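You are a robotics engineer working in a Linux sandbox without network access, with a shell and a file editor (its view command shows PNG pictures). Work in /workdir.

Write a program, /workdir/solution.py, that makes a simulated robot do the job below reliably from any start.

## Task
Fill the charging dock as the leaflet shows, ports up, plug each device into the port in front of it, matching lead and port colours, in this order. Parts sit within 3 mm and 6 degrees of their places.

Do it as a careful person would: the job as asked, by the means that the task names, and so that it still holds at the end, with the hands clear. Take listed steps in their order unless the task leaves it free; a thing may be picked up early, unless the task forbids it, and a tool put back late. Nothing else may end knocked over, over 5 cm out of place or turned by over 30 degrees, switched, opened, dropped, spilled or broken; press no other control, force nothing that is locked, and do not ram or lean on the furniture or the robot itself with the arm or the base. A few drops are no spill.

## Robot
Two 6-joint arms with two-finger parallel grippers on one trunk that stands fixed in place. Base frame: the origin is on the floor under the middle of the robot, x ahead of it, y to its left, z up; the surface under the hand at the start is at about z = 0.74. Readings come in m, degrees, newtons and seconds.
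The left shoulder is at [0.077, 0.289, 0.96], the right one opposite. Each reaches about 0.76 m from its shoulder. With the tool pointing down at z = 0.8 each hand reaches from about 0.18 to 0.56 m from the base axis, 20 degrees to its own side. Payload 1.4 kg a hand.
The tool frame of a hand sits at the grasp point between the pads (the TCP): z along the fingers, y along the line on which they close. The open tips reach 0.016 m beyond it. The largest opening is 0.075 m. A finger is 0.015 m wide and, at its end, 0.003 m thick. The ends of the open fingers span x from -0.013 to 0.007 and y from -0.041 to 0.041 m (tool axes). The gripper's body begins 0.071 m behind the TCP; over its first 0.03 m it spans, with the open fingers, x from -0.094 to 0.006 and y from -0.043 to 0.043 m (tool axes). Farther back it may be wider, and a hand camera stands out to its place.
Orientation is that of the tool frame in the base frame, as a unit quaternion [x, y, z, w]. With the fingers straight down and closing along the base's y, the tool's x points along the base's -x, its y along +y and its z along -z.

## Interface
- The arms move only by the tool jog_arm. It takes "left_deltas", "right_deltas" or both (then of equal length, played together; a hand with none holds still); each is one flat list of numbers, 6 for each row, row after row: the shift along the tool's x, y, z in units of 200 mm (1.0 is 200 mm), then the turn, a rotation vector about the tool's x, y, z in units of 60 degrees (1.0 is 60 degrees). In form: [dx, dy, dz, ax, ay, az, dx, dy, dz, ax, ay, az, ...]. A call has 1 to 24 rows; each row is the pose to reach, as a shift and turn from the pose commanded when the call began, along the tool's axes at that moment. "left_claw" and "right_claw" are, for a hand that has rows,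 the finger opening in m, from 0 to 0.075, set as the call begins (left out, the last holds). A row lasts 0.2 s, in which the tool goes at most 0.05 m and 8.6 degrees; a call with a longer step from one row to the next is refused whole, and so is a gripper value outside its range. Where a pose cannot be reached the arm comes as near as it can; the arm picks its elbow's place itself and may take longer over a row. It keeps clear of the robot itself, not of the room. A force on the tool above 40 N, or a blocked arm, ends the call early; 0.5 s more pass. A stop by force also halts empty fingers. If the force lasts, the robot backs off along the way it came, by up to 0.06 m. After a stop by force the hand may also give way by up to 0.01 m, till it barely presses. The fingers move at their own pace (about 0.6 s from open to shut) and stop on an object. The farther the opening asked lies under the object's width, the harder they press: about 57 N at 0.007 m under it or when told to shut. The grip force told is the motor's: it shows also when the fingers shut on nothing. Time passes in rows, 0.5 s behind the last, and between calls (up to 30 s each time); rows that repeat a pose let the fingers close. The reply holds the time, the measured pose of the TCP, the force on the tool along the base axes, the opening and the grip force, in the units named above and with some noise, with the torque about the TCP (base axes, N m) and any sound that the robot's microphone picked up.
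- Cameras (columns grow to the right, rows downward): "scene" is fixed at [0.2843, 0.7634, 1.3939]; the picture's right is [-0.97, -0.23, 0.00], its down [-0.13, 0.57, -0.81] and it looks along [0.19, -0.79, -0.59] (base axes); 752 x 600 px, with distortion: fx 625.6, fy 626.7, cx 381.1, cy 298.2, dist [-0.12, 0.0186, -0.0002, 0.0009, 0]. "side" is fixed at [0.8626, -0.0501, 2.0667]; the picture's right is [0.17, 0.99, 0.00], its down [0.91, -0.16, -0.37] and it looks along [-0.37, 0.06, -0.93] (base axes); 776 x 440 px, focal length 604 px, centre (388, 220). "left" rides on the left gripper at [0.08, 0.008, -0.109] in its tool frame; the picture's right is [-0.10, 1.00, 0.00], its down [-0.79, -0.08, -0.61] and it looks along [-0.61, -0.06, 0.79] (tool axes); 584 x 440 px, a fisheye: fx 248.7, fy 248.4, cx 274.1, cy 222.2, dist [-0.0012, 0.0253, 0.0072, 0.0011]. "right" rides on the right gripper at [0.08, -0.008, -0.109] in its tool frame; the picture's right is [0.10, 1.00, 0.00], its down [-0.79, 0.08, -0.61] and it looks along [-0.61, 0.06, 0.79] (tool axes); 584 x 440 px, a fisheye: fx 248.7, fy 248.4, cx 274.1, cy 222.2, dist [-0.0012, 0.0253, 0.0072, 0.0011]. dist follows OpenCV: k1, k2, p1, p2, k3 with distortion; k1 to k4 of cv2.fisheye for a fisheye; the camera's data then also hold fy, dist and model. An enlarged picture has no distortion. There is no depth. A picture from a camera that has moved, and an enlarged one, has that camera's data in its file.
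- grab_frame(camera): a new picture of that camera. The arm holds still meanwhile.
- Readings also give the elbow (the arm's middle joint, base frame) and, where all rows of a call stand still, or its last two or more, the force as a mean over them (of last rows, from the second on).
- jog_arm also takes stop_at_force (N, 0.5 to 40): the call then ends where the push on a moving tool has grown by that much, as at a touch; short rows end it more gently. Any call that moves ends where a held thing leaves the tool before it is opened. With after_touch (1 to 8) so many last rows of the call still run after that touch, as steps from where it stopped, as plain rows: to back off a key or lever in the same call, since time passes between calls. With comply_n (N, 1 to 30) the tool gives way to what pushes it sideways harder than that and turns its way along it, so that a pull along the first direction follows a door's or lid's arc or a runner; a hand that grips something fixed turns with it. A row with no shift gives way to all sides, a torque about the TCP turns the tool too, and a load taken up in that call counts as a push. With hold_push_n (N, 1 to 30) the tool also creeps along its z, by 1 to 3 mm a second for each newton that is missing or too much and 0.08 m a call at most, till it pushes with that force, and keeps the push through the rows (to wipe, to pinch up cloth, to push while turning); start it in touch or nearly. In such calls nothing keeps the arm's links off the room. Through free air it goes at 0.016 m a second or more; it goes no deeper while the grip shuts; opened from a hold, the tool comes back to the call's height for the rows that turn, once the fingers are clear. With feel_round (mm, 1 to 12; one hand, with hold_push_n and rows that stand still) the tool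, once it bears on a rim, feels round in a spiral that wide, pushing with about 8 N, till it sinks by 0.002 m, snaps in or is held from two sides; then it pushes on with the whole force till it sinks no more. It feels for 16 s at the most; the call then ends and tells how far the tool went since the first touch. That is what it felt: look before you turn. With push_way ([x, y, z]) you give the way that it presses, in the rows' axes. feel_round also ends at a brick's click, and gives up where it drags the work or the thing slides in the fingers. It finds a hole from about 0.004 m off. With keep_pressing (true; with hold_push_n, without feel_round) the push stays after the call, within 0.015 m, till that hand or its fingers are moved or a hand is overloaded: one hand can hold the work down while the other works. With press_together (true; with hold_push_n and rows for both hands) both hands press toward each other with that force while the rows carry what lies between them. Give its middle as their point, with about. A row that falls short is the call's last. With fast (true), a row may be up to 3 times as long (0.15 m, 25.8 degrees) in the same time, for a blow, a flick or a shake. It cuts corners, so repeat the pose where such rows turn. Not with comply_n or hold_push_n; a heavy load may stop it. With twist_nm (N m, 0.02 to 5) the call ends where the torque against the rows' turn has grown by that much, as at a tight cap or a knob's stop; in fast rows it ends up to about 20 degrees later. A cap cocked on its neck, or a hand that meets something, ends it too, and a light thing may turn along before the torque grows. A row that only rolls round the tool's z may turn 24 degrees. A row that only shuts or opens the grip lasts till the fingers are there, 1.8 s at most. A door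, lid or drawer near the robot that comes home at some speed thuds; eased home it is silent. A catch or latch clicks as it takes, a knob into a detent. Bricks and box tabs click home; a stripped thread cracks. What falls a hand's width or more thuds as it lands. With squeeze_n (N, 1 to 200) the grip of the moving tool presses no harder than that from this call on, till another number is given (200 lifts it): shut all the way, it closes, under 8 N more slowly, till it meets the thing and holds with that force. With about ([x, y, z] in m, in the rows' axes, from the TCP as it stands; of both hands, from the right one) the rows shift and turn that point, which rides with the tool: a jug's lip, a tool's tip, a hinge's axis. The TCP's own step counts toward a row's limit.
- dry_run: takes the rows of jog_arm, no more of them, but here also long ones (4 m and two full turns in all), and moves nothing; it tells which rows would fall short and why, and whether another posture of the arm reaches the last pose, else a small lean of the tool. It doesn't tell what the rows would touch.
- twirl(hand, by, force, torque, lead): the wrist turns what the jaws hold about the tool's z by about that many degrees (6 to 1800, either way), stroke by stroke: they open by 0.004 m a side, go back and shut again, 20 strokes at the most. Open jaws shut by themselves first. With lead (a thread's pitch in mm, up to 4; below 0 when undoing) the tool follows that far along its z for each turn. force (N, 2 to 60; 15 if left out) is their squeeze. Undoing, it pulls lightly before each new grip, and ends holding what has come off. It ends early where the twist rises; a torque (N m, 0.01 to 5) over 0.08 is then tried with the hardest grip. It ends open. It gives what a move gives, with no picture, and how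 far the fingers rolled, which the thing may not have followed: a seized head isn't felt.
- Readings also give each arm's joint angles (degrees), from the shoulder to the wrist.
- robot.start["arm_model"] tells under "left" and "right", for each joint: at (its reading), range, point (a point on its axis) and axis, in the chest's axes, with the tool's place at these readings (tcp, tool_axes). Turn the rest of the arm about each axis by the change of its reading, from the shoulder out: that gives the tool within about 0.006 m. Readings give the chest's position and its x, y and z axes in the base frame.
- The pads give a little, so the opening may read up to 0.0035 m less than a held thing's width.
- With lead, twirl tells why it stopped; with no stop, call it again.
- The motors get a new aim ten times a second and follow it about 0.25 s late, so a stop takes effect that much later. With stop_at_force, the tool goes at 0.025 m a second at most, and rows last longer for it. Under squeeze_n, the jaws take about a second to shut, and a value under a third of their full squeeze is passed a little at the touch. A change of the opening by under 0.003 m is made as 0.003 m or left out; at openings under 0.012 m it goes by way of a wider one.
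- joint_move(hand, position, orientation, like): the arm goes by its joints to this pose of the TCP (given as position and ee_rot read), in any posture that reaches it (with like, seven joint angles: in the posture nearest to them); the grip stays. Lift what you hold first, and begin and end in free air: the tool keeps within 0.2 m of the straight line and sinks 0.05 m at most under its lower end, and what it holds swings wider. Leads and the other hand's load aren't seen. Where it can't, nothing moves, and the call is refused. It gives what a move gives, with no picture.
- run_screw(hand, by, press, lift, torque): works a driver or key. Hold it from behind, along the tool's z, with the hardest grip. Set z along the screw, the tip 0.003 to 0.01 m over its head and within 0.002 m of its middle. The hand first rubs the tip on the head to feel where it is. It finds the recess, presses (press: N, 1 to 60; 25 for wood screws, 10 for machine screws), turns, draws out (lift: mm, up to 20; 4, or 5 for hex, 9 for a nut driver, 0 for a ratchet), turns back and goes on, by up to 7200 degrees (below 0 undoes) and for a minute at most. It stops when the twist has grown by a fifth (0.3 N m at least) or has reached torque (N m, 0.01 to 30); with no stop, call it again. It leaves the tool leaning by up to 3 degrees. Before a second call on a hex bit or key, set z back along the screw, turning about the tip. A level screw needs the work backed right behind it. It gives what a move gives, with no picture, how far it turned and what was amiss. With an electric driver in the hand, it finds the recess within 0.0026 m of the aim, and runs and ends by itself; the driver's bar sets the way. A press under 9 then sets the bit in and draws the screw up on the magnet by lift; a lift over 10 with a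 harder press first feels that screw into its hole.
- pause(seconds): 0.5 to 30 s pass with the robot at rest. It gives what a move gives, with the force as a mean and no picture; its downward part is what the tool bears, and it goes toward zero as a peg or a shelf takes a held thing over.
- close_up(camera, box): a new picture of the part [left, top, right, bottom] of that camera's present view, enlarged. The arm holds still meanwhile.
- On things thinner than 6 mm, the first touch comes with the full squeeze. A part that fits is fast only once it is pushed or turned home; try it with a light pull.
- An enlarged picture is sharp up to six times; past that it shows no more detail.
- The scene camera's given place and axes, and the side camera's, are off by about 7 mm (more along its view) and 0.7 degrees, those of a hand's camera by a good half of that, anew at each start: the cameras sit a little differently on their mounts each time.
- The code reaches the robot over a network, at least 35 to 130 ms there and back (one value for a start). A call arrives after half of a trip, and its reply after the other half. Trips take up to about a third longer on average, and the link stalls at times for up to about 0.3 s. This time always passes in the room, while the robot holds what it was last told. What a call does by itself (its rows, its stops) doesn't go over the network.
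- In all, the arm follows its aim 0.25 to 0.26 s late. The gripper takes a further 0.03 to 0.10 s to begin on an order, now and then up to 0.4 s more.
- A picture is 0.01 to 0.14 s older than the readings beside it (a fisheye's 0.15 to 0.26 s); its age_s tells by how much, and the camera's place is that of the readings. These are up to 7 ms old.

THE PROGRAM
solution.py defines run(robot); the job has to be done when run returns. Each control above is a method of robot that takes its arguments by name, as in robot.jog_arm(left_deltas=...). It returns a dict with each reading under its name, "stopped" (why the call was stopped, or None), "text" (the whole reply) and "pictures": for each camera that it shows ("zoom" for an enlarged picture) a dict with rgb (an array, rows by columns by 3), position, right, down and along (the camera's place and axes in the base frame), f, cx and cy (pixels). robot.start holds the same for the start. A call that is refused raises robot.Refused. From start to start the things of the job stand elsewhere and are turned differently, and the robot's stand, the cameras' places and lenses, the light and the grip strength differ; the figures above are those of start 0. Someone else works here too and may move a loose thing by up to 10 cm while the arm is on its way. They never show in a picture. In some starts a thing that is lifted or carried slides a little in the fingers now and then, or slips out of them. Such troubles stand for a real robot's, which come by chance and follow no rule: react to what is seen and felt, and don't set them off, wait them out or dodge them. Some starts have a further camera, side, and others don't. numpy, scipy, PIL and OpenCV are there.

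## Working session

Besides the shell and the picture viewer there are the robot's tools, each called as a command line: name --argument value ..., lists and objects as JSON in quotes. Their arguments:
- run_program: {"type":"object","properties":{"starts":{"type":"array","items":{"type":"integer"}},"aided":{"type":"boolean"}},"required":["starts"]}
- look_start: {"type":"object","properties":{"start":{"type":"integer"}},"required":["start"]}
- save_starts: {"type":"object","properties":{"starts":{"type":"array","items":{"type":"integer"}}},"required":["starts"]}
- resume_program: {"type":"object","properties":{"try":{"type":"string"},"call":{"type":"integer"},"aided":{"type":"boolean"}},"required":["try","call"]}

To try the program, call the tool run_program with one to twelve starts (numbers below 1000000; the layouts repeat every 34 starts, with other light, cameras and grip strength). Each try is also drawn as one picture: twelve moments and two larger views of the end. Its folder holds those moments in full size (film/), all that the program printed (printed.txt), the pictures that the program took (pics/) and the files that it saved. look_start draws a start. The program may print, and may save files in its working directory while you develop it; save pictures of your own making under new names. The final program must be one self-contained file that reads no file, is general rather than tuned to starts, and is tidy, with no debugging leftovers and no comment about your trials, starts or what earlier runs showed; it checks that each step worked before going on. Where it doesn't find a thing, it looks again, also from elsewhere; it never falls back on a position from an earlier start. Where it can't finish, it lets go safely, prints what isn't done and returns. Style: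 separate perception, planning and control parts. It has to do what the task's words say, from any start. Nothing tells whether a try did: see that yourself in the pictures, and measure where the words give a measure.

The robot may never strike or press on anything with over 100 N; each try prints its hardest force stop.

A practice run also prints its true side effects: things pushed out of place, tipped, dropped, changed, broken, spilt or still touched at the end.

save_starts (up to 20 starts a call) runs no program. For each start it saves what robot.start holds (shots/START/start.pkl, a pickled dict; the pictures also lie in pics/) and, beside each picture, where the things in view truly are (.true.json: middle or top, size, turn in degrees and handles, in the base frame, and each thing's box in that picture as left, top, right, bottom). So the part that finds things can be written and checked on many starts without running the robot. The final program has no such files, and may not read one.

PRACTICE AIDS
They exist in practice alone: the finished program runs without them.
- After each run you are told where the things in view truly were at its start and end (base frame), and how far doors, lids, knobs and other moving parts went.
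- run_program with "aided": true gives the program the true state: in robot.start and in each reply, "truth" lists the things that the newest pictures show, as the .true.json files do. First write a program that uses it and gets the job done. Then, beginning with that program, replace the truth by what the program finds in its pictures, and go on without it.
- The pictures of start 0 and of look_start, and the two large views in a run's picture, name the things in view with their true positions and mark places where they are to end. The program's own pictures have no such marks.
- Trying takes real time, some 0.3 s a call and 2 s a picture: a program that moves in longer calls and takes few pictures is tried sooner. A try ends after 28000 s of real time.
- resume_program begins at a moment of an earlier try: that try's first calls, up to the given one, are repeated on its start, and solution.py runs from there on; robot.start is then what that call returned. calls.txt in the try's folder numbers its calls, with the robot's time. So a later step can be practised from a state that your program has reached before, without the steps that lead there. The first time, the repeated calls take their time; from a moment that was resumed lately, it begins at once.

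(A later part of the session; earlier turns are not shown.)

```bash
cd /workdir && cat src/90_job.py
```

```text
# ======================================================================
# The job
# ======================================================================

class Job:
    PATIENCE = 10

    def __init__(self, robot):
        self.arms = [Arm(robot, name, chain) for name, chain in chains_of(robot.start).items()]
        self.arms[0].partner, self.arms[1].partner = self.arms[::-1]
        self.scene = Scene()
        self.eyes = Eyes(robot, self.arms, self.scene)
        self.hands = Hands(self.scene, self.eyes)

    @property
    def planners(self):
        return [arm.planner for arm in self.arms]

    def prepare(self):
        if self.scene.dock is None:
            for arm in self.arms:
                self.eyes.park(arm)
            self.eyes.find_dock()
            for camera in self.eyes.fixed:
                camera.register(self.scene.dock)
        for arm in self.arms:
            if len(arm.calibration.sightings) < 6:
                self.eyes.calibrate(arm)
        self.scene.place_stand(np.mean([arm.calibration.displacement() for arm in self.arms], 0))
        if not self.scene.surveyed and self.hands.hold is None:
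            self.eyes.survey()

    def cheapest(self, parts, goals, choose, good_enough, without=(), extra=[]):
        """The best choice for any of some parts, by way of more and more stopovers till one is good enough."""
        for relays in (0, 2, 3) if parts[0].shape.is_plug else (0, 1, 3):
            plans = (itinerary(self.scene, part, goals, relays, self.planners, self.scene.solids(part, *without) + extra) for part in parts)
            best = min(((*choose(plan), plan.part) for plan in plans), key=lambda choice: choice[0])
            if best[0] < (50 if relays else good_enough):
                break
        return best

    def make_room(self, parts, goal, waiting):
        """Moves a device that keeps the arms from some parts or from their goal: aside, or else into its pocket."""
        scene, points = self.scene, [goal.frame[:3, 3]] + [part.middle for part in parts]
        loose = [device for device in scene.devices if device.place not in scene.pockets and device not in parts + waiting]
        loose.sort(key=lambda device: np.linalg.norm(device.middle - points, axis=1).min())
        pockets = {device: pocket for device, pocket in zip(scene.devices, scene.pockets) if device.depth or not scene.empty(scene.slots)}
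        groups = [group for count in range(len(loose)) for group in itertools.combinations(loose, count + 1)]
        for group in sorted(groups, key=lambda group: any(device.depth for device in group)):
            moved = [device.shape.solid(pockets[device].frame) for device in group if device in pockets]
            for extra in (moved, [])[:1 + bool(moved)]:
                if np.isfinite(self.cheapest(parts, [goal], Itinerary.best_grip, 50, group, extra)[0]):
                    device = group[0]
                    print("ROOM", device.shape.name, len(group))
                    for_good = device.depth or (extra and device in pockets)
                    return self.deliver([device], [pockets[device]] if for_good else aside_places(scene, device, points), parts + waiting)
        raise Setback(f"no way for the {parts[0].shape.name}")

    def set_off(self, goals):
        """Puts the held part into a goal, or into the best place on the way there."""
        hold = self.hands.hold
        choose = lambda plan: plan.best_place(self.arms.index(hold.arm), hold.grip)
        cost, place, frame, _ = self.cheapest([hold.part], goals, choose, 9 if hold.part.shape.is_plug else 6)
        print("PUT", round(cost, 1), place in goals, frame[:3, 3] * 1000)
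        if np.isinf(cost):
            raise Setback(f"no place for the {hold.part.shape.name}")
        if place.taking:
            print("PASS", hold.arm.name, frame[:3, 2], place.taking.tool[:3, 3] * 1000, place.taking.tool[:3, 2])
            self.hands.hand_over(frame, place.taking)
        else:
            self.hands.put(place, frame)

    def give_up_hold(self):
        """Sets the held part down on the table as it is."""
        hold = self.hands.hold
        part, hand = hold.part, self.arms.index(hold.arm)
        stances, spots = [hold.frame[:3, :3]], spots_near(self.scene, part, hold.frame[:2, 3], 20)
        if part.shape.is_plug:
            lead = self.scene.lead_of(part)
            lead.haunt = lead.waiting_spot - 0.09 * lead.outward
            stances, spots = [*LYING, *stances], spots_near(self.scene, part, lead.haunt[:2], 6)
        places = table_places(part, stances, spots, np.arange(0, 180, 30.0))
        cost, _, frame = Itinerary(part, places, [], 0, self.planners, self.scene.solids(part)).best_place(hand, hold.grip)
        print("ASIDE", part.shape.name, round(cost, 1), frame[:3, 3] * 1000)
        if np.isinf(cost):
            self.hands.let_down()
        else:
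            self.hands.lay_aside(frame)

    def advance(self, parts, goals):
        """Takes one of some parts a step on its way to one of some places. Tells whether there is a way."""
        if self.hands.hold is not None and self.hands.hold.part not in parts:
            self.give_up_hold()
            raise Setback("another part was in hand")
        if self.hands.hold is None:
            cost, hand, grip, play, part = self.cheapest(parts, goals, Itinerary.best_grip, 11)
            if np.isinf(cost):
                return False
            print("PICK", part.shape.name, round(cost, 1), self.arms[hand].name, Rotation.from_matrix((part.grip_frame @ grip.tool)[:3, :3] @ DOWN).as_euler("ZYX", True), play)
            if not self.hands.seize(self.arms[hand], part, grip, play):
                return True
            self.hands.lift()
        self.set_off(goals)
        return True

    def deliver(self, parts, goals, waiting=[]):
        """Brings one of some parts into one of some places."""
        for _ in range(10):
            if any(part.sits_in(goals) for part in parts):
                return
            if not self.advance(parts, goals):
                self.make_room(parts, goals[0], waiting)
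        raise Setback(f"the {parts[0].shape.name} does not get to its place")

    def fetch_early(self):
        """Brings closer any device that the dividers would cut off."""
        scene = self.scene
        fence = [DIVIDER.solid(slot.frame) for slot in scene.slots]
        for device, pocket in zip(scene.devices, scene.pockets):
            if not device.depth and np.isinf(self.cheapest([device], [pocket], Itinerary.best_grip, 50, scene.devices, fence)[0]):
                print("EARLY", device.shape.name)
                self.deliver([device], aside_places(scene, device, [scene.dock[:3, 3], scene.rack.middle]))

    def fill_dock(self):
        scene = self.scene
        if not scene.within(scene.slots):
            self.fetch_early()
        for index in reversed(range(len(scene.slots))):
            self.deliver([part for part in scene.dividers if part.place not in scene.slots[index + 1:]], [scene.slots[index]])
        for pocket, device in zip(scene.pockets[::-1], scene.devices[::-1]):
            self.deliver([device], [pocket])

    def rearrange(self, lead):
        """Lays a lead down before the dock, or at least draws it closer. Tells whether there was a way to."""
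        points, yaws = self.eyes.find_cord(lead)
        for arm in self.arms[::-1] if len(points) else ():
            for tug in tugs(self.scene, lead, arm.planner, points, yaws):
                print("TUG", len(points), tug[0][:3, 3] * 1000, Rotation.from_matrix(tug[0][:3, :3] @ DOWN).as_euler("ZYX", True), tug[2].hanging)
                self.hands.tug(arm, lead, *tug)
                return True
            for stroke in rakes(self.scene, lead, arm.planner, points, yaws):
                print("RAKE", len(points), stroke[0][:3, 3] * 1000, Rotation.from_matrix(stroke[0][:3, :3] @ DOWN).as_euler("ZYX", True))
                self.hands.rake(arm, lead, stroke)
                return True
        print("NOTUG", len(points))
        return False

    def locate(self, lead):
        """Finds a lead's lost plugs. One that stands in its port may be home already."""
        self.eyes.find_plugs(lead)
        for plug, goal in lead.open_ends:
            plug.snapped = plug.place is goal and self.eyes.is_home(plug)

    def connect(self, lead):
        """Puts a lead's wide plug into the dock and its narrow one into the device."""
        device = lead.socket.host
        if lead.attempts % 3 == 2 and not lead.narrow.depth and self.hands.hold is None and not self.eyes.is_home(device):
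            self.eyes.insist(device)
        lead.attempts += bool(lead.open_ends)
        for _ in range(18):
            if self.hands.hold is None:
                self.eyes.inspect()
                if lead.open_ends and lead.open_ends[0][0].frame is None:
                    self.locate(lead)
            if not lead.open_ends:
                return
            plug, goal = lead.open_ends[0]
            if self.hands.hold is None and plug.is_loose_plug:
                if (plug.frame is None or not lead.is_laid_out) and self.rearrange(lead):
                    continue
                if plug.frame is None:
                    raise Setback(f"the {plug.shape.name} is nowhere to be seen")
            if not self.advance([plug], [goal]) and not (plug.is_loose_plug and self.rearrange(lead)):
                raise Setback(f"no way for the {plug.shape.name}")
        raise Setback(f"the {lead.colour} lead does not get to its place")

    def recover(self):
        """Takes stock after a setback."""
        scene, hands = self.scene, self.hands
        for arm in self.arms:
            arm.planner.mishaps.append(arm.tool)
        hands.take_stock()
        if hands.hold is not None and hands.hold.setbacks >= (3 if hands.hold.part.shape.is_plug else 2):
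            self.give_up_hold()
        for lead in scene.leads:
            lead.stir()
        scene.surveyed = hands.hold is not None or all(part.shape.is_plug for part in scene.loose_ends())

    def work(self):
        self.prepare()
        self.fill_dock()
        held = self.hands.hold and self.hands.hold.part
        for lead in sorted(self.scene.leads, key=lambda lead: -1 if held in lead.loose_plugs else lead.attempts // 6):
            self.connect(lead)
        for arm in self.arms:
            self.eyes.park(arm)
        self.eyes.inspect()

    def do(self):
        """Works till the job is done, or till setback follows setback without any headway."""
        fewest, patience = np.inf, self.PATIENCE
        while patience and self.scene.loose_ends():
            try:
                self.work()
            except Setback as setback:
                print("SETBACK", setback)
                with contextlib.suppress(Setback):
                    self.recover()
            left = len(self.scene.loose_ends())
            fewest, patience = min(left, fewest), self.PATIENCE if left < fewest else patience - 1
        self.finish()
        SNAP(self)

    def finish(self):
        """Lets go of anything held, takes the hands away and tells what is not done."""
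        for let_go in (self.give_up_hold, self.hands.let_down):
            if self.hands.hold is not None:
                with contextlib.suppress(Setback):
                    let_go()
        for arm in self.arms:
            with contextlib.suppress(Setback):
                self.eyes.park(arm)
        left = [part.shape.name for part in self.scene.loose_ends()]
        print("Not in place: " + ", ".join(left) if left else "The dock is filled and every device is plugged in.")


def run(robot):
    Job(robot).do()
```

```bash
cd /workdir && cat src/72_eyes.py
```

```text
# ======================================================================
# Control: looking
# ======================================================================

KINDRED = {"grey": "white", "wood": "yellow"}
DOCK_PATTERN = lattice((-0.06, 0.05), (-0.11, 0.11), [0])


class FixedCamera:
    """A camera of the room."""

    def __init__(self, robot, name, arms):
        self.robot, self.name, self.arms = robot, name, arms
        self.lens = View(robot.start["pictures"][name])
        self.error = np.eye(4)

    def posed(self, picture):
        view = View(picture, self.lens.table)
        view.frame = self.error @ view.told
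        view.blockers = self.ready().blockers
        return view

    def ready(self):
        """The camera as it is now, for telling what it would see."""
        self.lens.frame = self.error @ self.lens.told
        self.lens.blockers = [solid for arm in self.arms for solid in arm.solids()]
        return self.lens

    def glance(self):
        return self.posed(self.robot.grab_frame(camera=self.name)["pictures"][self.name])

    def look(self, points, margin=6):
        box = self.ready().box_around(points, margin)
        return self.posed(self.robot.close_up(camera=self.name, box=box)["pictures"]["zoom"])

    def register(self, dock):
        """Corrects the camera's pose by the dock."""
        view = self.look(apply(dock, DOCK_PATTERN), 25)
        model = DOCK_EDGES.placed(inverse(view.frame) @ dock)
        seen = search_dock(view)[1]
        start = view.frame if seen is None else seen @ inverse(dock) @ view.frame
        fit = fit_pose([view], lambda *_: model, view.frame, spreads([8, 8, 12], 1.0), (7 * MM, *FINE_REACHES), start)
        print("register", self.name, fit.support, gap(view.frame, fit.frame) * U)
        if fit.support > 0.35:
            self.error = view.frame @ inverse(fit.frame) @ self.error


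class Eyes:
    """Brings cameras to bear on things, and keeps them calibrated."""

    def __init__(self, robot, arms, scene):
        self.arms, self.scene = arms, scene
        self.fixed = [FixedCamera(robot, name, arms) for name in ("scene", "side") if name in robot.start["pictures"]]

    def park(self, arm):
        rest = pose((0.24, arm.chain.side * 0.52, 0.99), hand_rotation(arm.chain.side * 30, 10))
        if apart(arm.tool, rest)[0] > 0.04:
            if not self.scene.surveyed:
                arm.rise(self.scene.obstacles())
            arm.travel(rest, self.scene.obstacles())

    def call(self, arm):
        """Clears the table for one arm."""
        self.park(arm.partner)

    def dock_in(self, view):
        """The dock's fit in a view, without any guess."""
        score, frame = search_dock(view)
        if score < 0.9:
            return Fit(frame, np.zeros((6, 6)), 0.0, 0)
        return fit_pose([view], lambda *_: DOCK_EDGES, frame, spreads([15, 15, 1], [0.3, 0.3, 4]), (6 * MM, *FINE_REACHES[:3]))

    def find_dock(self):
        def views():
            yield from (camera.glance() for camera in self.fixed)
            for arm, y in itertools.product(self.arms[::-1], (-0.1, 0.1, -0.3)):
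                yield from (arm.glance() for _ in self.tour(arm, np.array([0.48, y, TABLE_Z]), (0.3, 0.42), 50, 1))

        for view in views():
            fit = self.dock_in(view)
            if fit.support > 0.5:
                self.scene.set_dock(flat_pose(*fit.frame[:2, 3], TABLE_Z + DOCK_SIZE[2], yaw_of(fit.frame)))
                return
        raise Setback("the dock is nowhere to be seen")

    def tour(self, arm, target, distances, elevation, count, subject=()):
        """Brings a hand's camera to look at a point, time after time, from sides that differ as much as they can."""
        obstacles = self.scene.obstacles()
        tools = arm.planner.viewpoints(target, distances, obstacles, arm.opening, elevation)
        eyes = (tools @ arm.calibration.mount)[:, :3, 3]
        clear = in_sight(target, eyes, [solid for solid in self.scene.solids(*subject) if solid.distance(target) > 0], -MM)
        if not clear.any():
            return
        self.call(arm)
        tools, sights = tools[clear], unit(eyes[clear] - target)
        angles = arm.chain.solve(tools)[0] * Planner.EFFORT
        effort = lambda: np.linalg.norm(angles - arm.chain.solve(arm.tool)[0] * Planner.EFFORT, axis=-1)
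        traits = np.c_[sights, angles / 120]
        chosen = [np.argmin(effort() / 400 - sights[:, 2])]
        while len(chosen) < min(count, len(tools)):
            chosen.append(np.linalg.norm(traits[:, None] - traits[chosen], axis=-1).min(1).argmax())
        while chosen:
            tool = tools[chosen.pop(0)]
            if arm.planner.slack(tool) > 2:
                arm.travel(tool, obstacles)
                yield
            chosen.sort(key=effort().__getitem__)

    def seat_camera(self, arm):
        """Measures how the camera sits on the hand, by the fingers."""
        for opening in (0.02, WIDE_OPEN):
            arm.set_fingers(opening)
            view = arm.look(apply(arm.tool, lattice([0.007], np.array([-1, 1]) * (opening / 2 + 0.012), (0.02, -0.035))))
            view.frame, view.blockers = np.eye(4), []
            fit = fit_pose([view], lambda *_: finger_edges(arm.opening), inverse(arm.calibration.mount),
                           spreads(5, 0.6), (8 * MM, 6 * MM, *FINE_REACHES))
            if fit.support > 0.6:
                carry = adjoint(inverse(fit.frame))
                arm.calibration.add_seat(inverse(fit.frame), carry.T @ fit.information @ carry)

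    def sight_dock(self, arm):
        """Learns where the hand truly is from one picture of the dock."""
        dock = self.scene.dock
        view = arm.look(apply(dock, DOCK_PATTERN), 15)
        starts = (search_dock(view, rise * MM)[1] for rise in (0, 10, -10, 20, -20))
        for start in itertools.chain([dock], starts):
            fit = fit_pose([view], lambda *_: DOCK_EDGES, dock, spreads(30, 8), (6 * MM, *FINE_REACHES), start)
            if fit.support > 0.62:
                print("sight", round(fit.support, 2), gap(dock, fit.frame) * U)
                arm.calibration.add_sighting(arm.reading, dock @ inverse(fit.frame) @ view.frame, dock, fit.information)
                return
        print("sight failed")

    def calibrate(self, arm):
        self.seat_camera(arm)
        target = self.scene.dock[:3, 3] + 0.02 * Z + 0.04 * arm.chain.side * Y
        for count in (8, 4, 4):
            for _ in self.tour(arm, target, (0.22, 0.34), 30, count):
                self.sight_dock(arm)
            if len(arm.calibration.sightings) >= 6:
                return
        raise Setback(f"the {arm.name} hand's camera does not make out the dock")

    def overview(self, arms):
        """Wide pictures from above of the table before some arms."""
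        views = []
        for arm in sorted(arms, key=lambda arm: abs(arm.tool[1, 3])):
            arm.rise(self.scene.obstacles())
            for x, y in ((0.36, 0.0), (0.52, 0.1), (0.52, 0.35), (0.33, 0.35)):
                target = np.array([x, y * arm.chain.side, TABLE_Z + 0.04])
                views += [arm.glance() for _ in self.tour(arm, target, (0.28, 0.42), 48, 1, self.scene.parts)]
        self.park(arm)
        views += [camera.glance() for camera in self.fixed]
        return views

    def evidence(self, views, part):
        others = [other for other in self.scene.parts if other is not part and other.frame is not None]
        tint = part.shape.body.tint
        alike = [other.solid for other in others if KINDRED.get(other.shape.body.tint, other.shape.body.tint) == KINDRED.get(tint, tint)]
        alike += [Solid.box(lead.port.frame @ pose(lead.port.depth * Z), RING_SIZE) for lead in self.scene.leads if lead.colour == tint]
        veils = ("grey", "black") if part is self.scene.rack else ()
        return [Evidence(view, tint, self.scene.solids(part), alike + self.scene.stand, veils) for view in views]

    def find_rack(self, views):
        """Finds the rack, and by what stands in it which way round it is."""
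        scene = self.scene
        found = search(RACK, self.evidence(views, scene.rack), (*TABLE_AREA[0], TABLE_Z + 6 * MM),
                       (*TABLE_AREA[1], TABLE_Z + RACK.size[2]), STANDING)
        if not found or found[0][0] < 0.15:
            raise Setback("the rack is nowhere to be seen")
        contents = {part: part.place.seat for part in scene.within(scene.rack_slots)}
        frames = found[0][1] @ HALF_TURNS
        scores = sum((agreement(part.shape, frames @ seat, self.evidence(views, part), 4 * MM)
                      for part, seat in contents.items() if part.shape is not DIVIDER), np.zeros(2))
        members = [(RACK, np.eye(4))] + [(part.shape, seat) for part, seat in contents.items()]

        def model(view, frame):
            solids = [shape.solid(frame @ seat) for shape, seat in members]
            return Edges.join([shape_edges(shape, view, frame @ seat, solids[:k] + solids[k + 1:] + scene.solids()).placed(seat)
                               for k, (shape, seat) in enumerate(members)])

        fit = fit_pose(views, model, frames[scores.argmax()], spreads([8, 8, 0.1], [0.01, 0.01, 3]), (9 * MM, 6 * MM, 4 * MM, 3 * MM))
        print("rack", round(found[0][0], 2), round(fit.support, 2), fit.frame[:3, 3] * 1000, yaw_of(fit.frame))
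        scene.set_rack(fit.frame)

    def likely_poses(self, views, part):
        """Searches the whole table for a part, first as it would stand, then in any pose. Gives merits and poses."""
        evidence, shape, found = self.evidence(views, part), part.shape, []
        corners = (*TABLE_AREA[0], TABLE_Z + 3 * MM), (*TABLE_AREA[1], TABLE_Z + shape.size[2])
        for stances in (STANDING, LYING)[shape is DIVIDER:]:
            for score, frame, _ in search(shape, evidence, *corners, stances, tumbling=stances is LYING):
                fit = fit_part(views, shape, frame, pose(apply(frame, shape.body.centre)), spreads([6, 6, 0.5], [0.3, 0.3, 8]),
                               self.scene.solids(part), WIDE_REACHES[1:4])
                found.append((score + fit.support * min(fit.count / 300, 1), fit.frame))
            found.sort(key=lambda entry: -entry[0])
            if found and found[0][0] > 0.9:
                break
        print("find", shape.name, [(round(f[0], 2), f[1][:3, 3] * 1000) for f in found[:3]])
        return found

    def find(self, views, part):
        for merit, frame in self.likely_poses(views, part)[:4]:
            part.frame = frame
            if (merit > 0.9 and part.standing) or self.confirm(part, 3):
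                return
        part.frame = None
        raise Setback(f"the {part.shape.name} is nowhere to be seen")

    def survey(self):
        """Finds the rack and all dividers and devices that are not in the dock."""
        scene = self.scene
        views = self.overview(self.arms)
        loose = [part for part in scene.devices[::-1] + scene.dividers if not part.depth]
        for part in [scene.rack, *loose, *scene.within(scene.rack_slots)]:
            part.frame = None
        self.find_rack(views)
        for part in loose:
            self.find(views, part)
        for view in views[::-1]:
            scene.note_bare(view)
        scene.surveyed = True

    def close_views(self, target, half_width, count):
        """Close pictures, from above and from several sides, of what lies around a point."""
        around, views = target + CUBE * (2 * half_width, 2 * half_width, 0.02), []
        arms = sorted(self.arms, key=lambda arm: arm.chain.side * (0.1 - target[1]))
        for (farthest, elevation), arm in itertools.product(((0.23, 52), (0.33, 36)), arms):
            if len(views) < 2:
                tour = self.tour(arm, target, half_width + np.array([0.13, farthest]), elevation, count - len(views), self.scene.plugs)
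                views += [arm.look(around) for _ in tour]
        return views

    def plug_options(self, lead, spot):
        """Takes a close look at a spot. Gives merit, pose and plug for each way in which a lost plug may lie there."""
        views, solids = self.close_views(spot, 0.055, 2), self.scene.solids()
        for plug in lead.lost_plugs if views else ():
            for merit, frame in plug_poses(plug.shape, views, self.evidence(views, plug), spot, solids):
                spine = apply(frame, np.c_[[0.1, 0.5, 1.0]] * plug.shape.size[2] * Z)
                if lead.place_at(plug, frame) or all(solid.distance(spine).min() > -MM for solid in solids):
                    for view in views: NOTES.append(("option", view.call, plug.shape.name, frame, merit))
                    yield merit, frame, plug

    def sweeps(self, lead):
        """Sets of pictures, each with the corners of the room that it is good for: at a lead's haunts, then everywhere."""
        for middle, half_width in lead.haunts:
            low, high = middle[:2] + np.c_[[-1.2, 1.2]] * half_width
            yield self.close_views(middle, half_width, 3), (*low, TABLE_Z + 4 * MM), (*high, middle[2] + 0.08)
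        for arms in (self.arms[1:], self.arms):
            yield self.overview(arms), (*TABLE_AREA[0], TABLE_Z + 4 * MM), (*TABLE_AREA[1], TABLE_Z + 0.07)

    def find_plugs(self, lead):
        """Searches for a lead's loose plugs, farther and farther afield and less and less choosy."""
        lead.stir()
        options, least_merit = [], 1.15 if lead.colour == "white" else 1.3
        for views, low, high in self.sweeps(lead):
            looked_at = []
            for view in views[::-1]:
                self.scene.note_bare(view)
            for spot in blobs(lead.narrow.shape, self.evidence(views, lead.lost_plugs[0]), low, high, 5):
                if lead.can_reach(spot) and all(np.linalg.norm(spot - other) > 0.03 for other in looked_at):
                    looked_at.append(spot)
                    print("  spot", lead.colour, spot * 1000)
                    options += self.plug_options(lead, spot)
                    if lead.adopt(options, least_merit):
                        return
            least_merit = max(least_merit - 0.08, 1.0)
            if lead.adopt(options, least_merit):
                return
        if lead.lost_plugs == lead.loose_plugs:
            raise Setback(f"the {lead.colour} lead is nowhere to be seen")

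    def find_cord(self, lead):
        """Points at which a lead's cord lies free on the table behind its loose plugs, and its direction there."""
        behind = [plug.middle + 0.09 * unit(plug.frame[:3, 2] * (1, 1, 0)) for plug in lead.loose_plugs if plug.frame is not None]
        middle = np.r_[np.mean(behind, 0)[:2], TABLE_Z]
        views = self.close_views(middle, 0.11, 3)
        if not views:
            raise Setback(f"the {lead.colour} lead is out of sight")
        points, yaws = cord_points(views, lead.colour, middle - 0.13, middle + 0.13, self.scene.solids())
        behind_plugs = lead.distance_to_tips(points) > 0.055
        return points[behind_plugs], yaws[behind_plugs]

    def anchored(self, view, place, others, shift_mm):
        """Sets a view right by a device's socket, or else by the edges around a place. Tells whether that worked."""
        if place.is_socket and anchor_at_socket(view, place.mouth, others, 3.0):
            return True
        return anchor(view, self.scene.landmarks(place, view), others, shift_mm)

    def post_watcher(self, hold, place):
        """Brings the free hand's camera to where it sees a held plug and its port from the side, each time from another."""
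        arm, target, scene = hold.arm.partner, place.mouth[:3, 3], self.scene
        holder = [solid.placed(pose(target - hold.frame[:3, 3] + 4 * MM * Z)) for solid in hold.arm.solids()]
        tools = np.concatenate([arm.planner.viewpoints(target, distances, scene.obstacles() + holder + hold.arm.solids(), arm.opening, 24)
                                for distances in ((0.23, 0.3), (0.28, 0.36))])
        eyes = (tools @ arm.calibration.mount)[:, :3, 3]
        points = target + lattice((-0.005, 0.005), [0], (0.002, 0.008))
        clear = np.all([in_sight(point, eyes, scene.solids() + holder) for point in points], 0)
        if clear.any():
            tools, eyes, sights = tools[clear], eyes[clear], unit(eyes[clear] - target)
            costs = np.abs(np.abs(sights @ hold.arm.tool[:3, 1]) - 0.85) + 0.5 * np.abs(sights[:, 2] - 0.52) + 0.5 / arm.planner.slack(tools)
            costs -= 0.4 * np.mean([in_sight(point, eyes, scene.solids() + scene.stalks()) for point in [*points, *(points + 0.012 * Z)]], 0)
            costs += sum(0.3 * np.exp(-np.sum((sights - tried) ** 2, 1) / 0.2 ** 2) for tried in hold.watched_from)
            hold.watched_from += (sights[costs.argmin()],)
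            print("  WATCH", len(clear), clear.sum(), sights[costs.argmin()], costs.min().round(2))
            with contextlib.suppress(Setback):
                arm.travel(tools[costs.argmin()], scene.obstacles())

    def side_views(self, cameras, shape, frame, place):
        """Pictures from those of some cameras that see a part's lower end and what it is to go into."""
        scene, skin = self.scene, shape.skin()
        points = apply(frame, skin)
        for camera in cameras:
            if camera.ready().sees(points[skin[:, 2] < (0.3 if shape.is_plug else 0.5) * shape.size[2]], scene.solids()).mean() > 0.5:
                view = camera.look(points, 20)
                if self.anchored(view, place, [*scene.solids(place.host), shape.solid(frame)], 2.0):
                    yield view

    def measure(self, arm, part, shift_mm=6.0):
        """Takes a close look at a part that isn't held, and updates its pose. Tells whether it was seen."""
        scene, shape, place = self.scene, part.shape, part.place
        others = scene.solids(part)
        view = arm.look(apply(part.frame, shape.skin()), 22 if part.depth else 12)
        pivot, prior = pose(part.middle), spreads([shift_mm, shift_mm, 2.5], [0.6, 0.6, shift_mm])
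        slack = prior * 1.5 if place or part.standing else spreads(1.5 * shift_mm, 8)
        if part.is_loose_plug:
            pivot, prior, slack = plug_pivot(shape, part.frame), spreads([4, 4, 0.6], [8, 2, 6]), spreads([5, 5, 0.6], [20, 2, 10])
        elif part.depth and self.anchored(view, place, scene.solids(place.host), min(shift_mm, 4.0)):
            arm.trust(view)
            pivot, prior = place.frame @ pose(place.depth / 2 * Z), spreads([0.6, 0.6, 2.0 if shape.is_plug else 0.4], [2.5, 1.0, 1.0])
            slack = spreads([1, 1, 3], [4, 5, 2])
        fit = best_fit([view], shape, part.frame, pivot, prior, slack, others, 0.62 if part.depth and not shape.is_plug else 0.86)
        share = colour_share([view], shape, fit.frame, others)
        print("  measure", shape.name, round(fit.support, 2), fit.count, round(share, 2), gap(part.frame, fit.frame) * U)
        NOTES.append(("fit", view.call, shape.name, fit.frame))
        if fit.support < (0.72 if share < 0.4 else 0.55) or fit.count < 25:
            return False
        part.frame = port_up(view, shape, fit.frame, others) if shape.has_port else fit.frame
        return True

    def visits(self, part):
        """Gives an arm each time that its camera has been brought to another good view of a part."""
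        target = apply(part.frame, (0, 0, 0.8 * part.shape.size[2]))
        for arm in sorted(self.arms, key=lambda arm: np.linalg.norm(arm.tool[:3, 3] - target)):
            yield from (arm for _ in self.tour(arm, target, (0.17, 0.32), 35, 3, [part]))

    def confirm(self, part, looks=1):
        """Measures a part from wherever it can be seen well. Tells whether it is there."""
        sightings = (arm for arm in self.visits(part) if self.measure(arm, part))
        return len(list(itertools.islice(sightings, looks))) > 0

    def insist(self, part):
        """It is a setback if a part is not to be seen from anywhere at the place where it should be."""
        if not self.confirm(part):
            part.forget()
            raise Setback(f"the {part.shape.name} is not where it was")

    def sees_home(self, arm, part):
        """Whether a close look shows a part just where it was put in."""
        shape, place, others = part.shape, part.place, self.scene.solids(part)
        view = arm.look(apply(place.frame, shape.skin()), 30)
        anchor(view, self.scene.landmarks(place, view), self.scene.solids(place.host), 4.0)
        fit = fit_part([view], shape, place.frame, place.mouth, spreads([0.8, 0.8, 1.5], 1.5), others)
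        least_support, leeway = (0.62, 3.2 * MM) if shape.is_plug else (0.3, 7 * MM)
        print("  seated", shape.name, round(fit.support, 2), round(colour_share([view], shape, fit.frame, others), 2), gap(place.frame, fit.frame) * U)
        NOTES.append(("fit", view.call, shape.name, fit.frame))
        return fit.support > least_support and apart(place.frame, fit.frame)[0] < leeway and colour_share([view], shape, fit.frame, others) > 0.5

    def is_home(self, part):
        return any(self.sees_home(arm, part) for arm in self.visits(part))

    def inspect(self):
        """Looks at every seated plug if one was heard to pop out, and forgets where that one was."""
        if any("pop" in arm.heard for arm in self.arms):
            for arm in self.arms:
                arm.heard.discard("pop")
            for plug in self.scene.plugs:
                if plug.snapped and not self.is_home(plug):
                    print("GONE", plug.shape.name)
                    plug.forget()

    def examine(self, hold):
        """Finds how a plug has settled in the fingers: it may have rolled, be pinched across its corners or sit end for end."""
        arm, shape = hold.arm, hold.part.shape
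        view, options = arm.look(apply(hold.frame, shape.skin()), 40), []
        for flipped, grip in itertools.product((False, True), hold.grip.rolls(shape, arm.opening)):
            guess = arm.tool @ inverse((grip.flipped(shape) if flipped else grip).tool)
            pivot = pose(apply(guess, shape.body.centre), view.frame[:3, :3])
            fit = best_fit([view], shape, guess, pivot, spreads(0.5, 0.8), spreads([0.5, 4, 0.5], 3), [], 0.6, tries=3)
            options.append((fit.support - 0.15 * flipped, fit.frame, grip.width))
        support, frame, width = max(options, key=lambda option: option[0])
        print("  examine", round(arm.opening * 1000, 1), [round(option[0], 2) for option in options], gap(hold.frame, frame) * U)
        NOTES.append(("fit", view.call, shape.name, frame))
        if support < 0.5:
            _, frame, width = options[0]
        hold.grip = replace(hold.grip, width=width)
        hold.seen_at(frame)

    def spot(self, hold, guess):
        """Where the free hand's camera sees a plug that the other hand holds out."""
        shape = hold.part.shape
        view = hold.arm.partner.look(apply(guess, shape.skin()), 22)
        pivot = pose(apply(guess, shape.body.centre), view.frame[:3, :3])
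        rig = [solid.placed(hold.grip.tool) for solid in gripper_solids(hold.grip.width)]
        view.blockers = hold.arm.partner.solids()[-len(rig):]
        fit = best_fit([view], replace(shape, cover=rig), guess, pivot, spreads([3, 3, 0.6], 1.5), spreads([4, 4, 0.6], 5), [], 0.7)
        print("  offered", round(fit.support, 2), fit.count, gap(pivot, fit.frame @ inverse(guess) @ pivot) * U)
        NOTES.append(("fit", view.call, shape.name, fit.frame))
        if fit.support < 0.4 or fit.count < 15:
            raise Setback(f"the {shape.name} is not in the hand as it should be")
        return fit.frame

    def gauge(self, hold, place):
        """Measures how a part sits in the hand and, near a deep place, where the hand is. Tells whether the place was seen."""
        scene, arm, shape = self.scene, hold.arm, hold.part.shape
        others = scene.solids()
        views = [arm.look(apply(hold.frame, shape.skin()), 40 if place.is_socket else 22)]
        anchored = place.depth and self.anchored(views[0], place, [*scene.solids(place.host), shape.solid(hold.frame)], 3.0)
        if anchored:
            arm.trust(views[0])
        if place.depth and not shape.is_plug:
            views += self.side_views(self.fixed, shape, hold.frame, place)
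        prior = spreads([1.5, 0.4, 1.5], [0.8, 2, 0.8]) if len(views) > 1 else spreads([0.5, 0.4, 0.5], [0.8, 0.6, 0.8])
        fit = best_fit(views, shape, hold.frame, arm.tool @ pose(PAD), prior, spreads([4, 0.5, 4], [1, 9, 1]), others,
                       0.8 if len(views) > 1 else 0.6)
        share = colour_share(views[:1], shape, fit.frame, others)
        print("  gauge", shape.name, len(views), round(fit.support, 2), fit.count, round(share, 2), gap(hold.frame, fit.frame) * U)
        for view in views: NOTES.append(("fit", view.call, shape.name, fit.frame))
        if fit.support < (0.6 if share < 0.35 and not shape.is_plug else 0.45):
            raise Setback(f"the {shape.name} is not in the hand as it should be")
        hold.seen_at(fit.frame)
        if shape.is_plug:
            self.gauge_from_side(hold, place, views[0].eye)
        return anchored

    def gauge_from_side(self, hold, place, eye):
        """Measures what the hand's own camera tells badly: how far off a held plug's tip is, and its lean."""
        shape, tip = hold.part.shape, hold.frame[:3, 3]
        sight = unit(tip - eye)
        across = unit(np.cross(hold.arm.tool[:3, 1], sight))
        pivot = pose(tip, np.c_[across, np.cross(sight, across), sight])
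        for view in self.side_views([hold.arm.partner, *self.fixed], shape, hold.frame, place):
            fit = best_fit([view], shape, hold.frame, pivot, spreads([0.6, 0.3, 2.5], [0.3, 2.5, 0.3]),
                           spreads([0.6, 0.3, 4], [0.3, 7, 0.3]), self.scene.solids() + self.scene.stalks(), 0.7)
            print("  side", round(fit.support, 2), fit.count, gap(hold.frame, fit.frame) * U)
            NOTES.append(("fit", view.call, shape.name, fit.frame))
            if fit.support > 0.5:
                hold.seen_at(fit.frame)
                return
```

```bash
cd /workdir && cat src/80_hands.py
```

```text
# ======================================================================
# Control: picking up and putting in
# ======================================================================

TAPS = np.vstack([np.zeros(3), turn(Z, np.array([180, 60, 300, 0, 120, 240])) @ X])


@dataclass
class Hold:
    """A part in a hand, with the `opening` that the fingers read when the grip was last checked."""
    arm: Arm
    part: Part
    grip: Grip
    opening: float
    setbacks: int = 0
    watched_from: tuple = ()

    @property
    def frame(self):
        """Where the part is."""
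        return self.arm.tool @ inverse(self.grip.tool)

    def seen_at(self, frame):
        self.grip = Grip(inverse(frame) @ self.arm.tool, self.grip.width)
        self.arm.load = replace(self.arm.load, points=apply(inverse(self.grip.tool), self.part.shape.skin()))

    def bearing(self, frame, newtons):
        """The aims at which the part stays at a pose and pushes down with each of some forces."""
        return self.arm.chain.bearing(frame @ self.grip.tool, frame[:3, 3], newtons)


class Hands:
    """Moves one part at a time, and checks each step by sight and by the arm's readings."""

    def __init__(self, scene, eyes):
        self.scene, self.eyes, self.hold = scene, eyes, None

    def seize(self, arm, part, grip, play):
        """Closes the fingers on a part. Tells False if a close look shows that it needs another grip."""
        self.eyes.call(arm)
        above = lambda height: shifted(part.grip_frame @ grip.tool, height * way_out(part.frame, part.grip_frame @ grip.tool))
        arm.reopen(grip.opening(play), self.scene.obstacles())
        arm.travel(above(STAND_OFF), self.scene.obstacles())
        planned = part.grip_frame
        seen = self.eyes.measure(arm, part)
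        if not seen:
            self.eyes.insist(part)
        distance, angle = apart(planned, part.grip_frame)
        if distance > 8 * MM or angle > 8:
            return False
        if not seen:
            self.eyes.call(arm)
            arm.travel(above(STAND_OFF), self.scene.obstacles())
            self.eyes.measure(arm, part)
        arm.slide(above(26 * MM))
        arm.settle(above(0 if part.standing else 4 * MM), 0.6)
        free = arm.force[2]
        for height in () if part.standing else (-3, 0, 2):
            arm.slide(above(height * MM), 2.5 * MM)
            if arm.force[2] < free + 13:
                break
        grip = grip.closed_at(inverse(part.grip_frame) @ arm.tool)
        arm.set_fingers(0.0)
        print("  gripped", arm.opening * 1000, grip.width * 1000, arm.force)
        if part.is_loose_plug:
            grip = grip.rolls(part.shape, arm.opening)[0]
        if abs(arm.opening - grip.width) > 3.7 * MM:
            self.release(arm, grip.opening(play), part.frame)
            raise Setback(f"the fingers missed the {part.shape.name}")
        self.hold = Hold(arm, part, grip, arm.opening)
        arm.load = Load(apply(inverse(grip.tool), part.shape.skin()))
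        return True

    def lift(self):
        arm, part = self.hold.arm, self.hold.part
        if part.shape.is_plug:
            lead = self.scene.lead_of(part)
            lead.stir()
            lead.haunt = lead.port.frame[:3, 3] * (1, 1, 0) + (-0.1, -0.1, TABLE_Z)
            arm.load.tether, arm.load.leash = lead.tether(part), LEASH
        rise = part.depth + 25 * MM
        part.forget()
        arm.slide(shifted(arm.aim, rise * Z), 5 * MM)
        self.examine_hold()

    def check_hold(self):
        """It is a setback if the held part has left the fingers or turned in them."""
        arm, shape = self.hold.arm, self.hold.part.shape
        if arm.opening < 0.6 * MM:
            arm.load, self.hold = NO_LOAD, None
            arm.set_fingers(PINCH_OPENING)
            raise Setback(f"the {shape.name} slipped out")
        if abs(arm.opening - self.hold.opening) > (1.2 if shape.is_plug else 3.7) * MM:
            raise Setback(f"the {shape.name} turned in the fingers")

    def examine_hold(self):
        hold = self.hold
        hold.opening = hold.arm.opening
        self.check_hold()
        if hold.part.shape.is_plug:
            self.eyes.examine(hold)

    def take_stock(self):
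        """After a surprise: finds out whether a part is still in the fingers, and how."""
        if self.hold is not None:
            self.hold.setbacks += 1
            self.hold.arm.set_fingers(0.0)
            with contextlib.suppress(Setback):
                self.examine_hold()

    def release(self, arm, opening, frame):
        """Opens the fingers and backs them off a part."""
        arm.set_fingers(opening)
        arm.load, self.hold = NO_LOAD, None
        arm.slide(shifted(arm.aim, STAND_OFF * way_out(frame, arm.aim)), 7 * MM)

    def hover(self, frame):
        """Brings the held part to a little above a pose, from higher up, so that the joints' friction acts one way."""
        arm, tools = self.hold.arm, shifted(frame @ self.hold.grip.tool, np.c_[[15, 15, 13, 11, 9]] * MM * Z)
        arm.play(np.concatenate([line(arm.aim, tools[0], 6 * MM), tools[1:]]))

    def align(self, place, mouth):
        """Looks at the held part above a pose, and again after a big correction. Tells whether its place was seen."""
        seen = False
        for _ in range(3):
            self.hover(mouth)
            self.check_hold()
            expected = self.hold.frame
            seen = self.eyes.gauge(self.hold, place) or seen
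            print("  align", gap(mouth, self.hold.frame) * U)
            if np.all(np.abs(gap(expected, self.hold.frame)) < spreads(4, 3)):
                break
        return seen

    def home_in(self, mouth, place=None, way=Z):
        """Brings the held part to just above a pose in small steps that make up for the arm's lag, with a last look at a place."""
        hold = self.hold
        self.hover(shifted(mouth, 8 * MM * way * (1, 1, 0)))
        for distance in (5.8, 4.3, 2.8, 1.8, 0.8, 0.3, 0):
            if distance == 1.8 and place is not None:
                self.eyes.gauge(hold, place)
            if distance < 0.8 and np.abs(gap(mouth, hold.frame)[:2]).max() < 0.55 * MM:
                break
            hold.arm.make_up(inverse(hold.grip.tool), 0.7)
            hold.arm.slide(shifted(mouth @ hold.grip.tool, (1.2 * Z + distance * way) * MM))
            print("  home", gap(mouth, hold.frame) * U, hold.arm.force)

    def tap_in(self, place, mouth, scatter):
        """Dips the held part into the mouth of its place, each time a little elsewhere, till it goes in."""
        hold = self.hold
        for aside in TAPS * scatter:
            self.home_in(shifted(mouth, aside), None if aside.any() else place)
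            hold.arm.play(shifted(mouth @ hold.grip.tool, aside + np.c_[[1, 0, -1, -2, -3.5, -5, -6]] * MM * Z))
            print("  tap", aside[:2] * 1000, gap(mouth, hold.frame) * U, hold.arm.force)
            if (hold.frame - mouth)[2, 3] < -3.7 * MM:
                return True
        return False

    def set_down(self, frame):
        """Lowers the held part till it bears, then takes the push off. Tells whether it got all the way down."""
        hold, arm = self.hold, self.hold.arm
        home = frame @ hold.grip.tool
        give = (hold.bearing(frame, [1.0])[0] @ inverse(hold.grip.tool) - frame)[:3, 3]
        pushing = shifted(home, -np.c_[[2, 4, 5]] * MM * (0.25 * Z + 0.75 * give / give[2]))
        arm.play(np.concatenate([line(arm.aim, home, 2.5 * MM), pushing]))
        print("  down", gap(frame, hold.frame) * U, arm.force)
        height = (hold.frame - frame)[2, 3]
        arm.slide(shifted(home, max(height - MM, -3 * MM) * Z))
        return height < 3.5 * MM

    def push(self, frame, since, newtons):
        """Brings the held plug's push from one force to another. Tells what is left of it: nothing if the arm was stopped."""
        try:
            self.hold.arm.play(self.hold.bearing(frame, np.linspace(since, newtons, max(4, int(abs(newtons - since) / 6) + 2))))
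        except Setback as setback:
            print("  STOP", setback)
            return 0
        return newtons

    def press_home(self, mouth, frame):
        """Presses the held plug onto its port, harder and harder. Tells whether it is heard to snap in."""
        hold, arm = self.hold, self.hold.arm
        entered, pushed = shifted(mouth, -2.5 * MM * Z), 0
        arm.heard.discard("snap")
        arm.slide(entered @ hold.grip.tool, 1.2 * MM)
        print("  dip", gap(frame, hold.frame) * U, arm.force)
        for newtons in (5, 10, 15, 20, 24, 28, 32, 36):
            pushed = self.push(entered, pushed, newtons)
            print("  press", newtons, gap(frame, hold.frame) * U, arm.force, arm.heard)
            missed = (hold.frame - frame)[2, 3] < -(6 + 0.5 * newtons) * MM
            if "snap" in arm.heard or missed or np.linalg.norm(arm.force) > 32:
                break
        if "snap" in arm.heard:
            entered, pushed = frame, self.push(frame, pushed, min(newtons + 3, 20))
        self.push(entered, self.push(entered, pushed, pushed / 2), 0)
        print("  down", gap(frame, hold.frame) * U, arm.force, "snap" in arm.heard)
        return "snap" in arm.heard

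    def hand_over(self, frame, grip):
        """Holds the plug out at a pose, where the other hand takes it in a grip."""
        hold, giver, taker, obstacles = self.hold, self.hold.arm, self.hold.arm.partner, self.scene.obstacles()
        self.eyes.call(giver)
        taker.reopen(grip.opening(TAKING_PLAY), obstacles)
        giver.travel(frame @ hold.grip.tool, obstacles, pace=0.7)
        self.check_hold()
        frame = hold.frame
        taker.travel(frame @ grip.tool @ pose(-STAND_OFF * Z), obstacles)
        for distance in (14 * MM, 0):
            frame = self.eyes.spot(hold, frame)
            shift, angle = apart(*(np.array([hold.frame, frame]) @ pose(hold.part.shape.body.centre)))
            if shift > 9 * MM or angle > 12 or taker.planner.slack(frame @ grip.tool) < 3:
                hold.seen_at(frame)
                raise Setback(f"the {hold.part.shape.name} is not held as planned")
            taker.settle(frame @ grip.tool @ pose(-distance * Z), 0.5)
        grip = grip.closed_at(inverse(frame) @ taker.tool)
        taker.set_fingers(0.0)
        print("  taken", taker.opening * 1000, grip.width * 1000, taker.force)
        if abs(taker.opening - grip.width) > 2.5 * MM:
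            self.back_off(taker, grip.opening(TAKING_PLAY))
            raise Setback(f"the {taker.name} hand missed the {hold.part.shape.name}")
        self.hold = Hold(taker, hold.part, grip, taker.opening)
        taker.load, giver.load = giver.load, NO_LOAD
        self.hold.seen_at(self.hold.frame)
        self.back_off(giver, hold.grip.opening(RELEASE_PLAY))
        self.examine_hold()

    def back_off(self, arm, opening):
        arm.set_fingers(opening)
        arm.slide(arm.aim @ pose(-STAND_OFF * Z), 7 * MM)

    def carry(self, mouth):
        """Takes the held part to above a pose."""
        hold, arm = self.hold, self.hold.arm
        self.eyes.call(arm)
        obstacles = self.scene.obstacles(hold.part)
        above = shifted(mouth @ hold.grip.tool, np.c_[[20, 35, 50, 65]] * MM * Z)
        room = arm.planner.rooms(above, obstacles, arm.opening, arm.load)[:, 0]
        room = np.where(arm.planner.slack(above) > 2, np.minimum(room, Planner.MARGIN), -1)
        arm.travel(above[room.argmax()], obstacles, pace=0.7)
        self.check_hold()

    def plug_in(self, place, mouth, frame):
        """Lines the held plug up and presses it, time after time, till it snaps in. Tells whether it did.

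        Later tries aim off along the line of sight, and come from the side to brush any cord off the port.
        """
        hold, arm = self.hold, self.hold.arm
        sight = unit((mouth - arm.tool @ arm.calibration.mount)[:3, 3] * (1, 1, 0))
        for farther, way in ((0, Z), (0, 1.5 * sight), (1.2, Z), (-1.2, -1.5 * sight), (0, 1.5 * np.cross(Z, sight))):
            self.eyes.post_watcher(hold, place)
            if not any(self.align(place, shifted(mouth, rise * MM * Z)) for rise in (0, 18)):
                break
            aim = shifted(mouth, farther * MM * sight)
            self.home_in(aim, place, way)
            if self.press_home(aim, frame):
                return True
            arm.slide(shifted(mouth @ hold.grip.tool, 15 * MM * Z), 5 * MM)
            arm.offset = np.zeros(6)
        return False

    def slot_in(self, place, mouth, frame):
        """Lines the held part up and lowers it, time after time, till it gets all the way down. Tells whether it did."""
        for scatter in np.linspace(0.9, 2.1, 7) * MM:
            self.align(place, mouth)
            if (not place.depth or self.tap_in(place, mouth, scatter)) and self.set_down(frame):
                return True
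        return False

    def put(self, place, frame):
        hold, mouth = self.hold, frame @ pose(place.depth * Z)
        self.carry(mouth)
        if not (self.plug_in if hold.part.shape.is_plug else self.slot_in)(place, mouth, frame):
            hold.arm.slide(shifted(mouth @ hold.grip.tool, 20 * MM * Z), 5 * MM)
            raise Setback(f"the {hold.part.shape.name} does not go in")
        self.leave(place, frame)

    def leave(self, place, frame):
        """Lets go of the held part in its place and, unless it has snapped in, looks whether it stays there."""
        hold, part = self.hold, self.hold.part
        part.frame, part.place, part.snapped = frame, place, part.shape.is_plug
        self.release(hold.arm, hold.grip.opening(RELEASE_PLAY), frame)
        if not part.snapped and not self.eyes.measure(hold.arm, part, 2.0):
            self.eyes.insist(part)
        if part.sits_in(self.scene.pockets):
            part.frame = frame

    def lay_aside(self, frame):
        """Sets the held part on the table by feel. Where it comes to rest has to be seen anew."""
        hold = self.hold
        self.carry(frame)
        hold.arm.slide(shifted(frame @ hold.grip.tool, -4 * MM * Z), 4 * MM)
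        self.release(hold.arm, hold.grip.opening(RELEASE_PLAY), frame)

    def let_down(self):
        """Lowers the held part straight down till it touches something, and lets go of it there."""
        hold = self.hold
        with contextlib.suppress(Setback):
            hold.arm.slide(shifted(hold.arm.aim, (TABLE_Z - hold.arm.tool[2, 3]) * Z), 5 * MM, stop_at_force=10)
        self.release(hold.arm, hold.grip.opening(RELEASE_PLAY), hold.frame)

    def touch_down(self, arm, tool, opening):
        """Sets the fingertips on the table by feel. Tells how far above the pose the arm then aims."""
        self.eyes.call(arm)
        arm.reopen(opening, self.scene.obstacles())
        arm.travel(shifted(tool, STAND_OFF * Z), self.scene.obstacles())
        arm.slide(shifted(tool, 18 * MM * Z), 6 * MM)
        for height in (13, 9):
            arm.make_up()
            arm.slide(shifted(tool, height * MM * Z), 3 * MM)
        free = arm.force[2]
        for height in range(1, -16, -3):
            arm.slide(shifted(tool, height * MM * Z), 3 * MM)
            print("  touch", height, (arm.tool - tool)[:3, 3] * 1000, arm.force, free)
            if arm.force[2] > free + 6:
                break
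        return height * MM

    def rake(self, arm, lead, stroke):
        """Draws a cord closer with the shut fingers."""
        height = self.touch_down(arm, stroke[0], 0.0)
        lead.stir()
        arm.play(shifted(stroke, (height + MM) * Z))
        arm.slide(shifted(stroke[-1], STAND_OFF * Z))

    def tug(self, arm, lead, pinch, lifted, load, laying):
        """Lifts a lead by its cord and lays it down elsewhere."""
        self.touch_down(arm, pinch, PINCH_OPENING)
        lead.stir()
        lead.tugs += 1
        arm.set_fingers(PINCH_WIDTH, squeeze_n=20)
        print("  pinched", arm.opening * 1000, arm.squeeze)
        try:
            arm.slide(shifted(pinch, 0.02 * Z), 5 * MM)
            print("  lifted", arm.opening * 1000, arm.squeeze)
            if arm.squeeze < 3:
                raise Setback(f"the fingers missed the {lead.colour} lead")
            arm.load, lead.haunt = load, lead.waiting_spot - 0.02 * lead.outward
            arm.slide(lifted)
            arm.travel(laying[0], self.scene.obstacles(), pace=0.5)
            arm.play(np.concatenate([laying[[0] * 6], laying]))
            print("  laid", arm.opening * 1000, arm.squeeze)
        finally:
            arm.load = NO_LOAD
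            arm.set_fingers(PINCH_OPENING, squeeze_n=200)
            arm.slide(shifted(arm.aim, STAND_OFF * Z))
```

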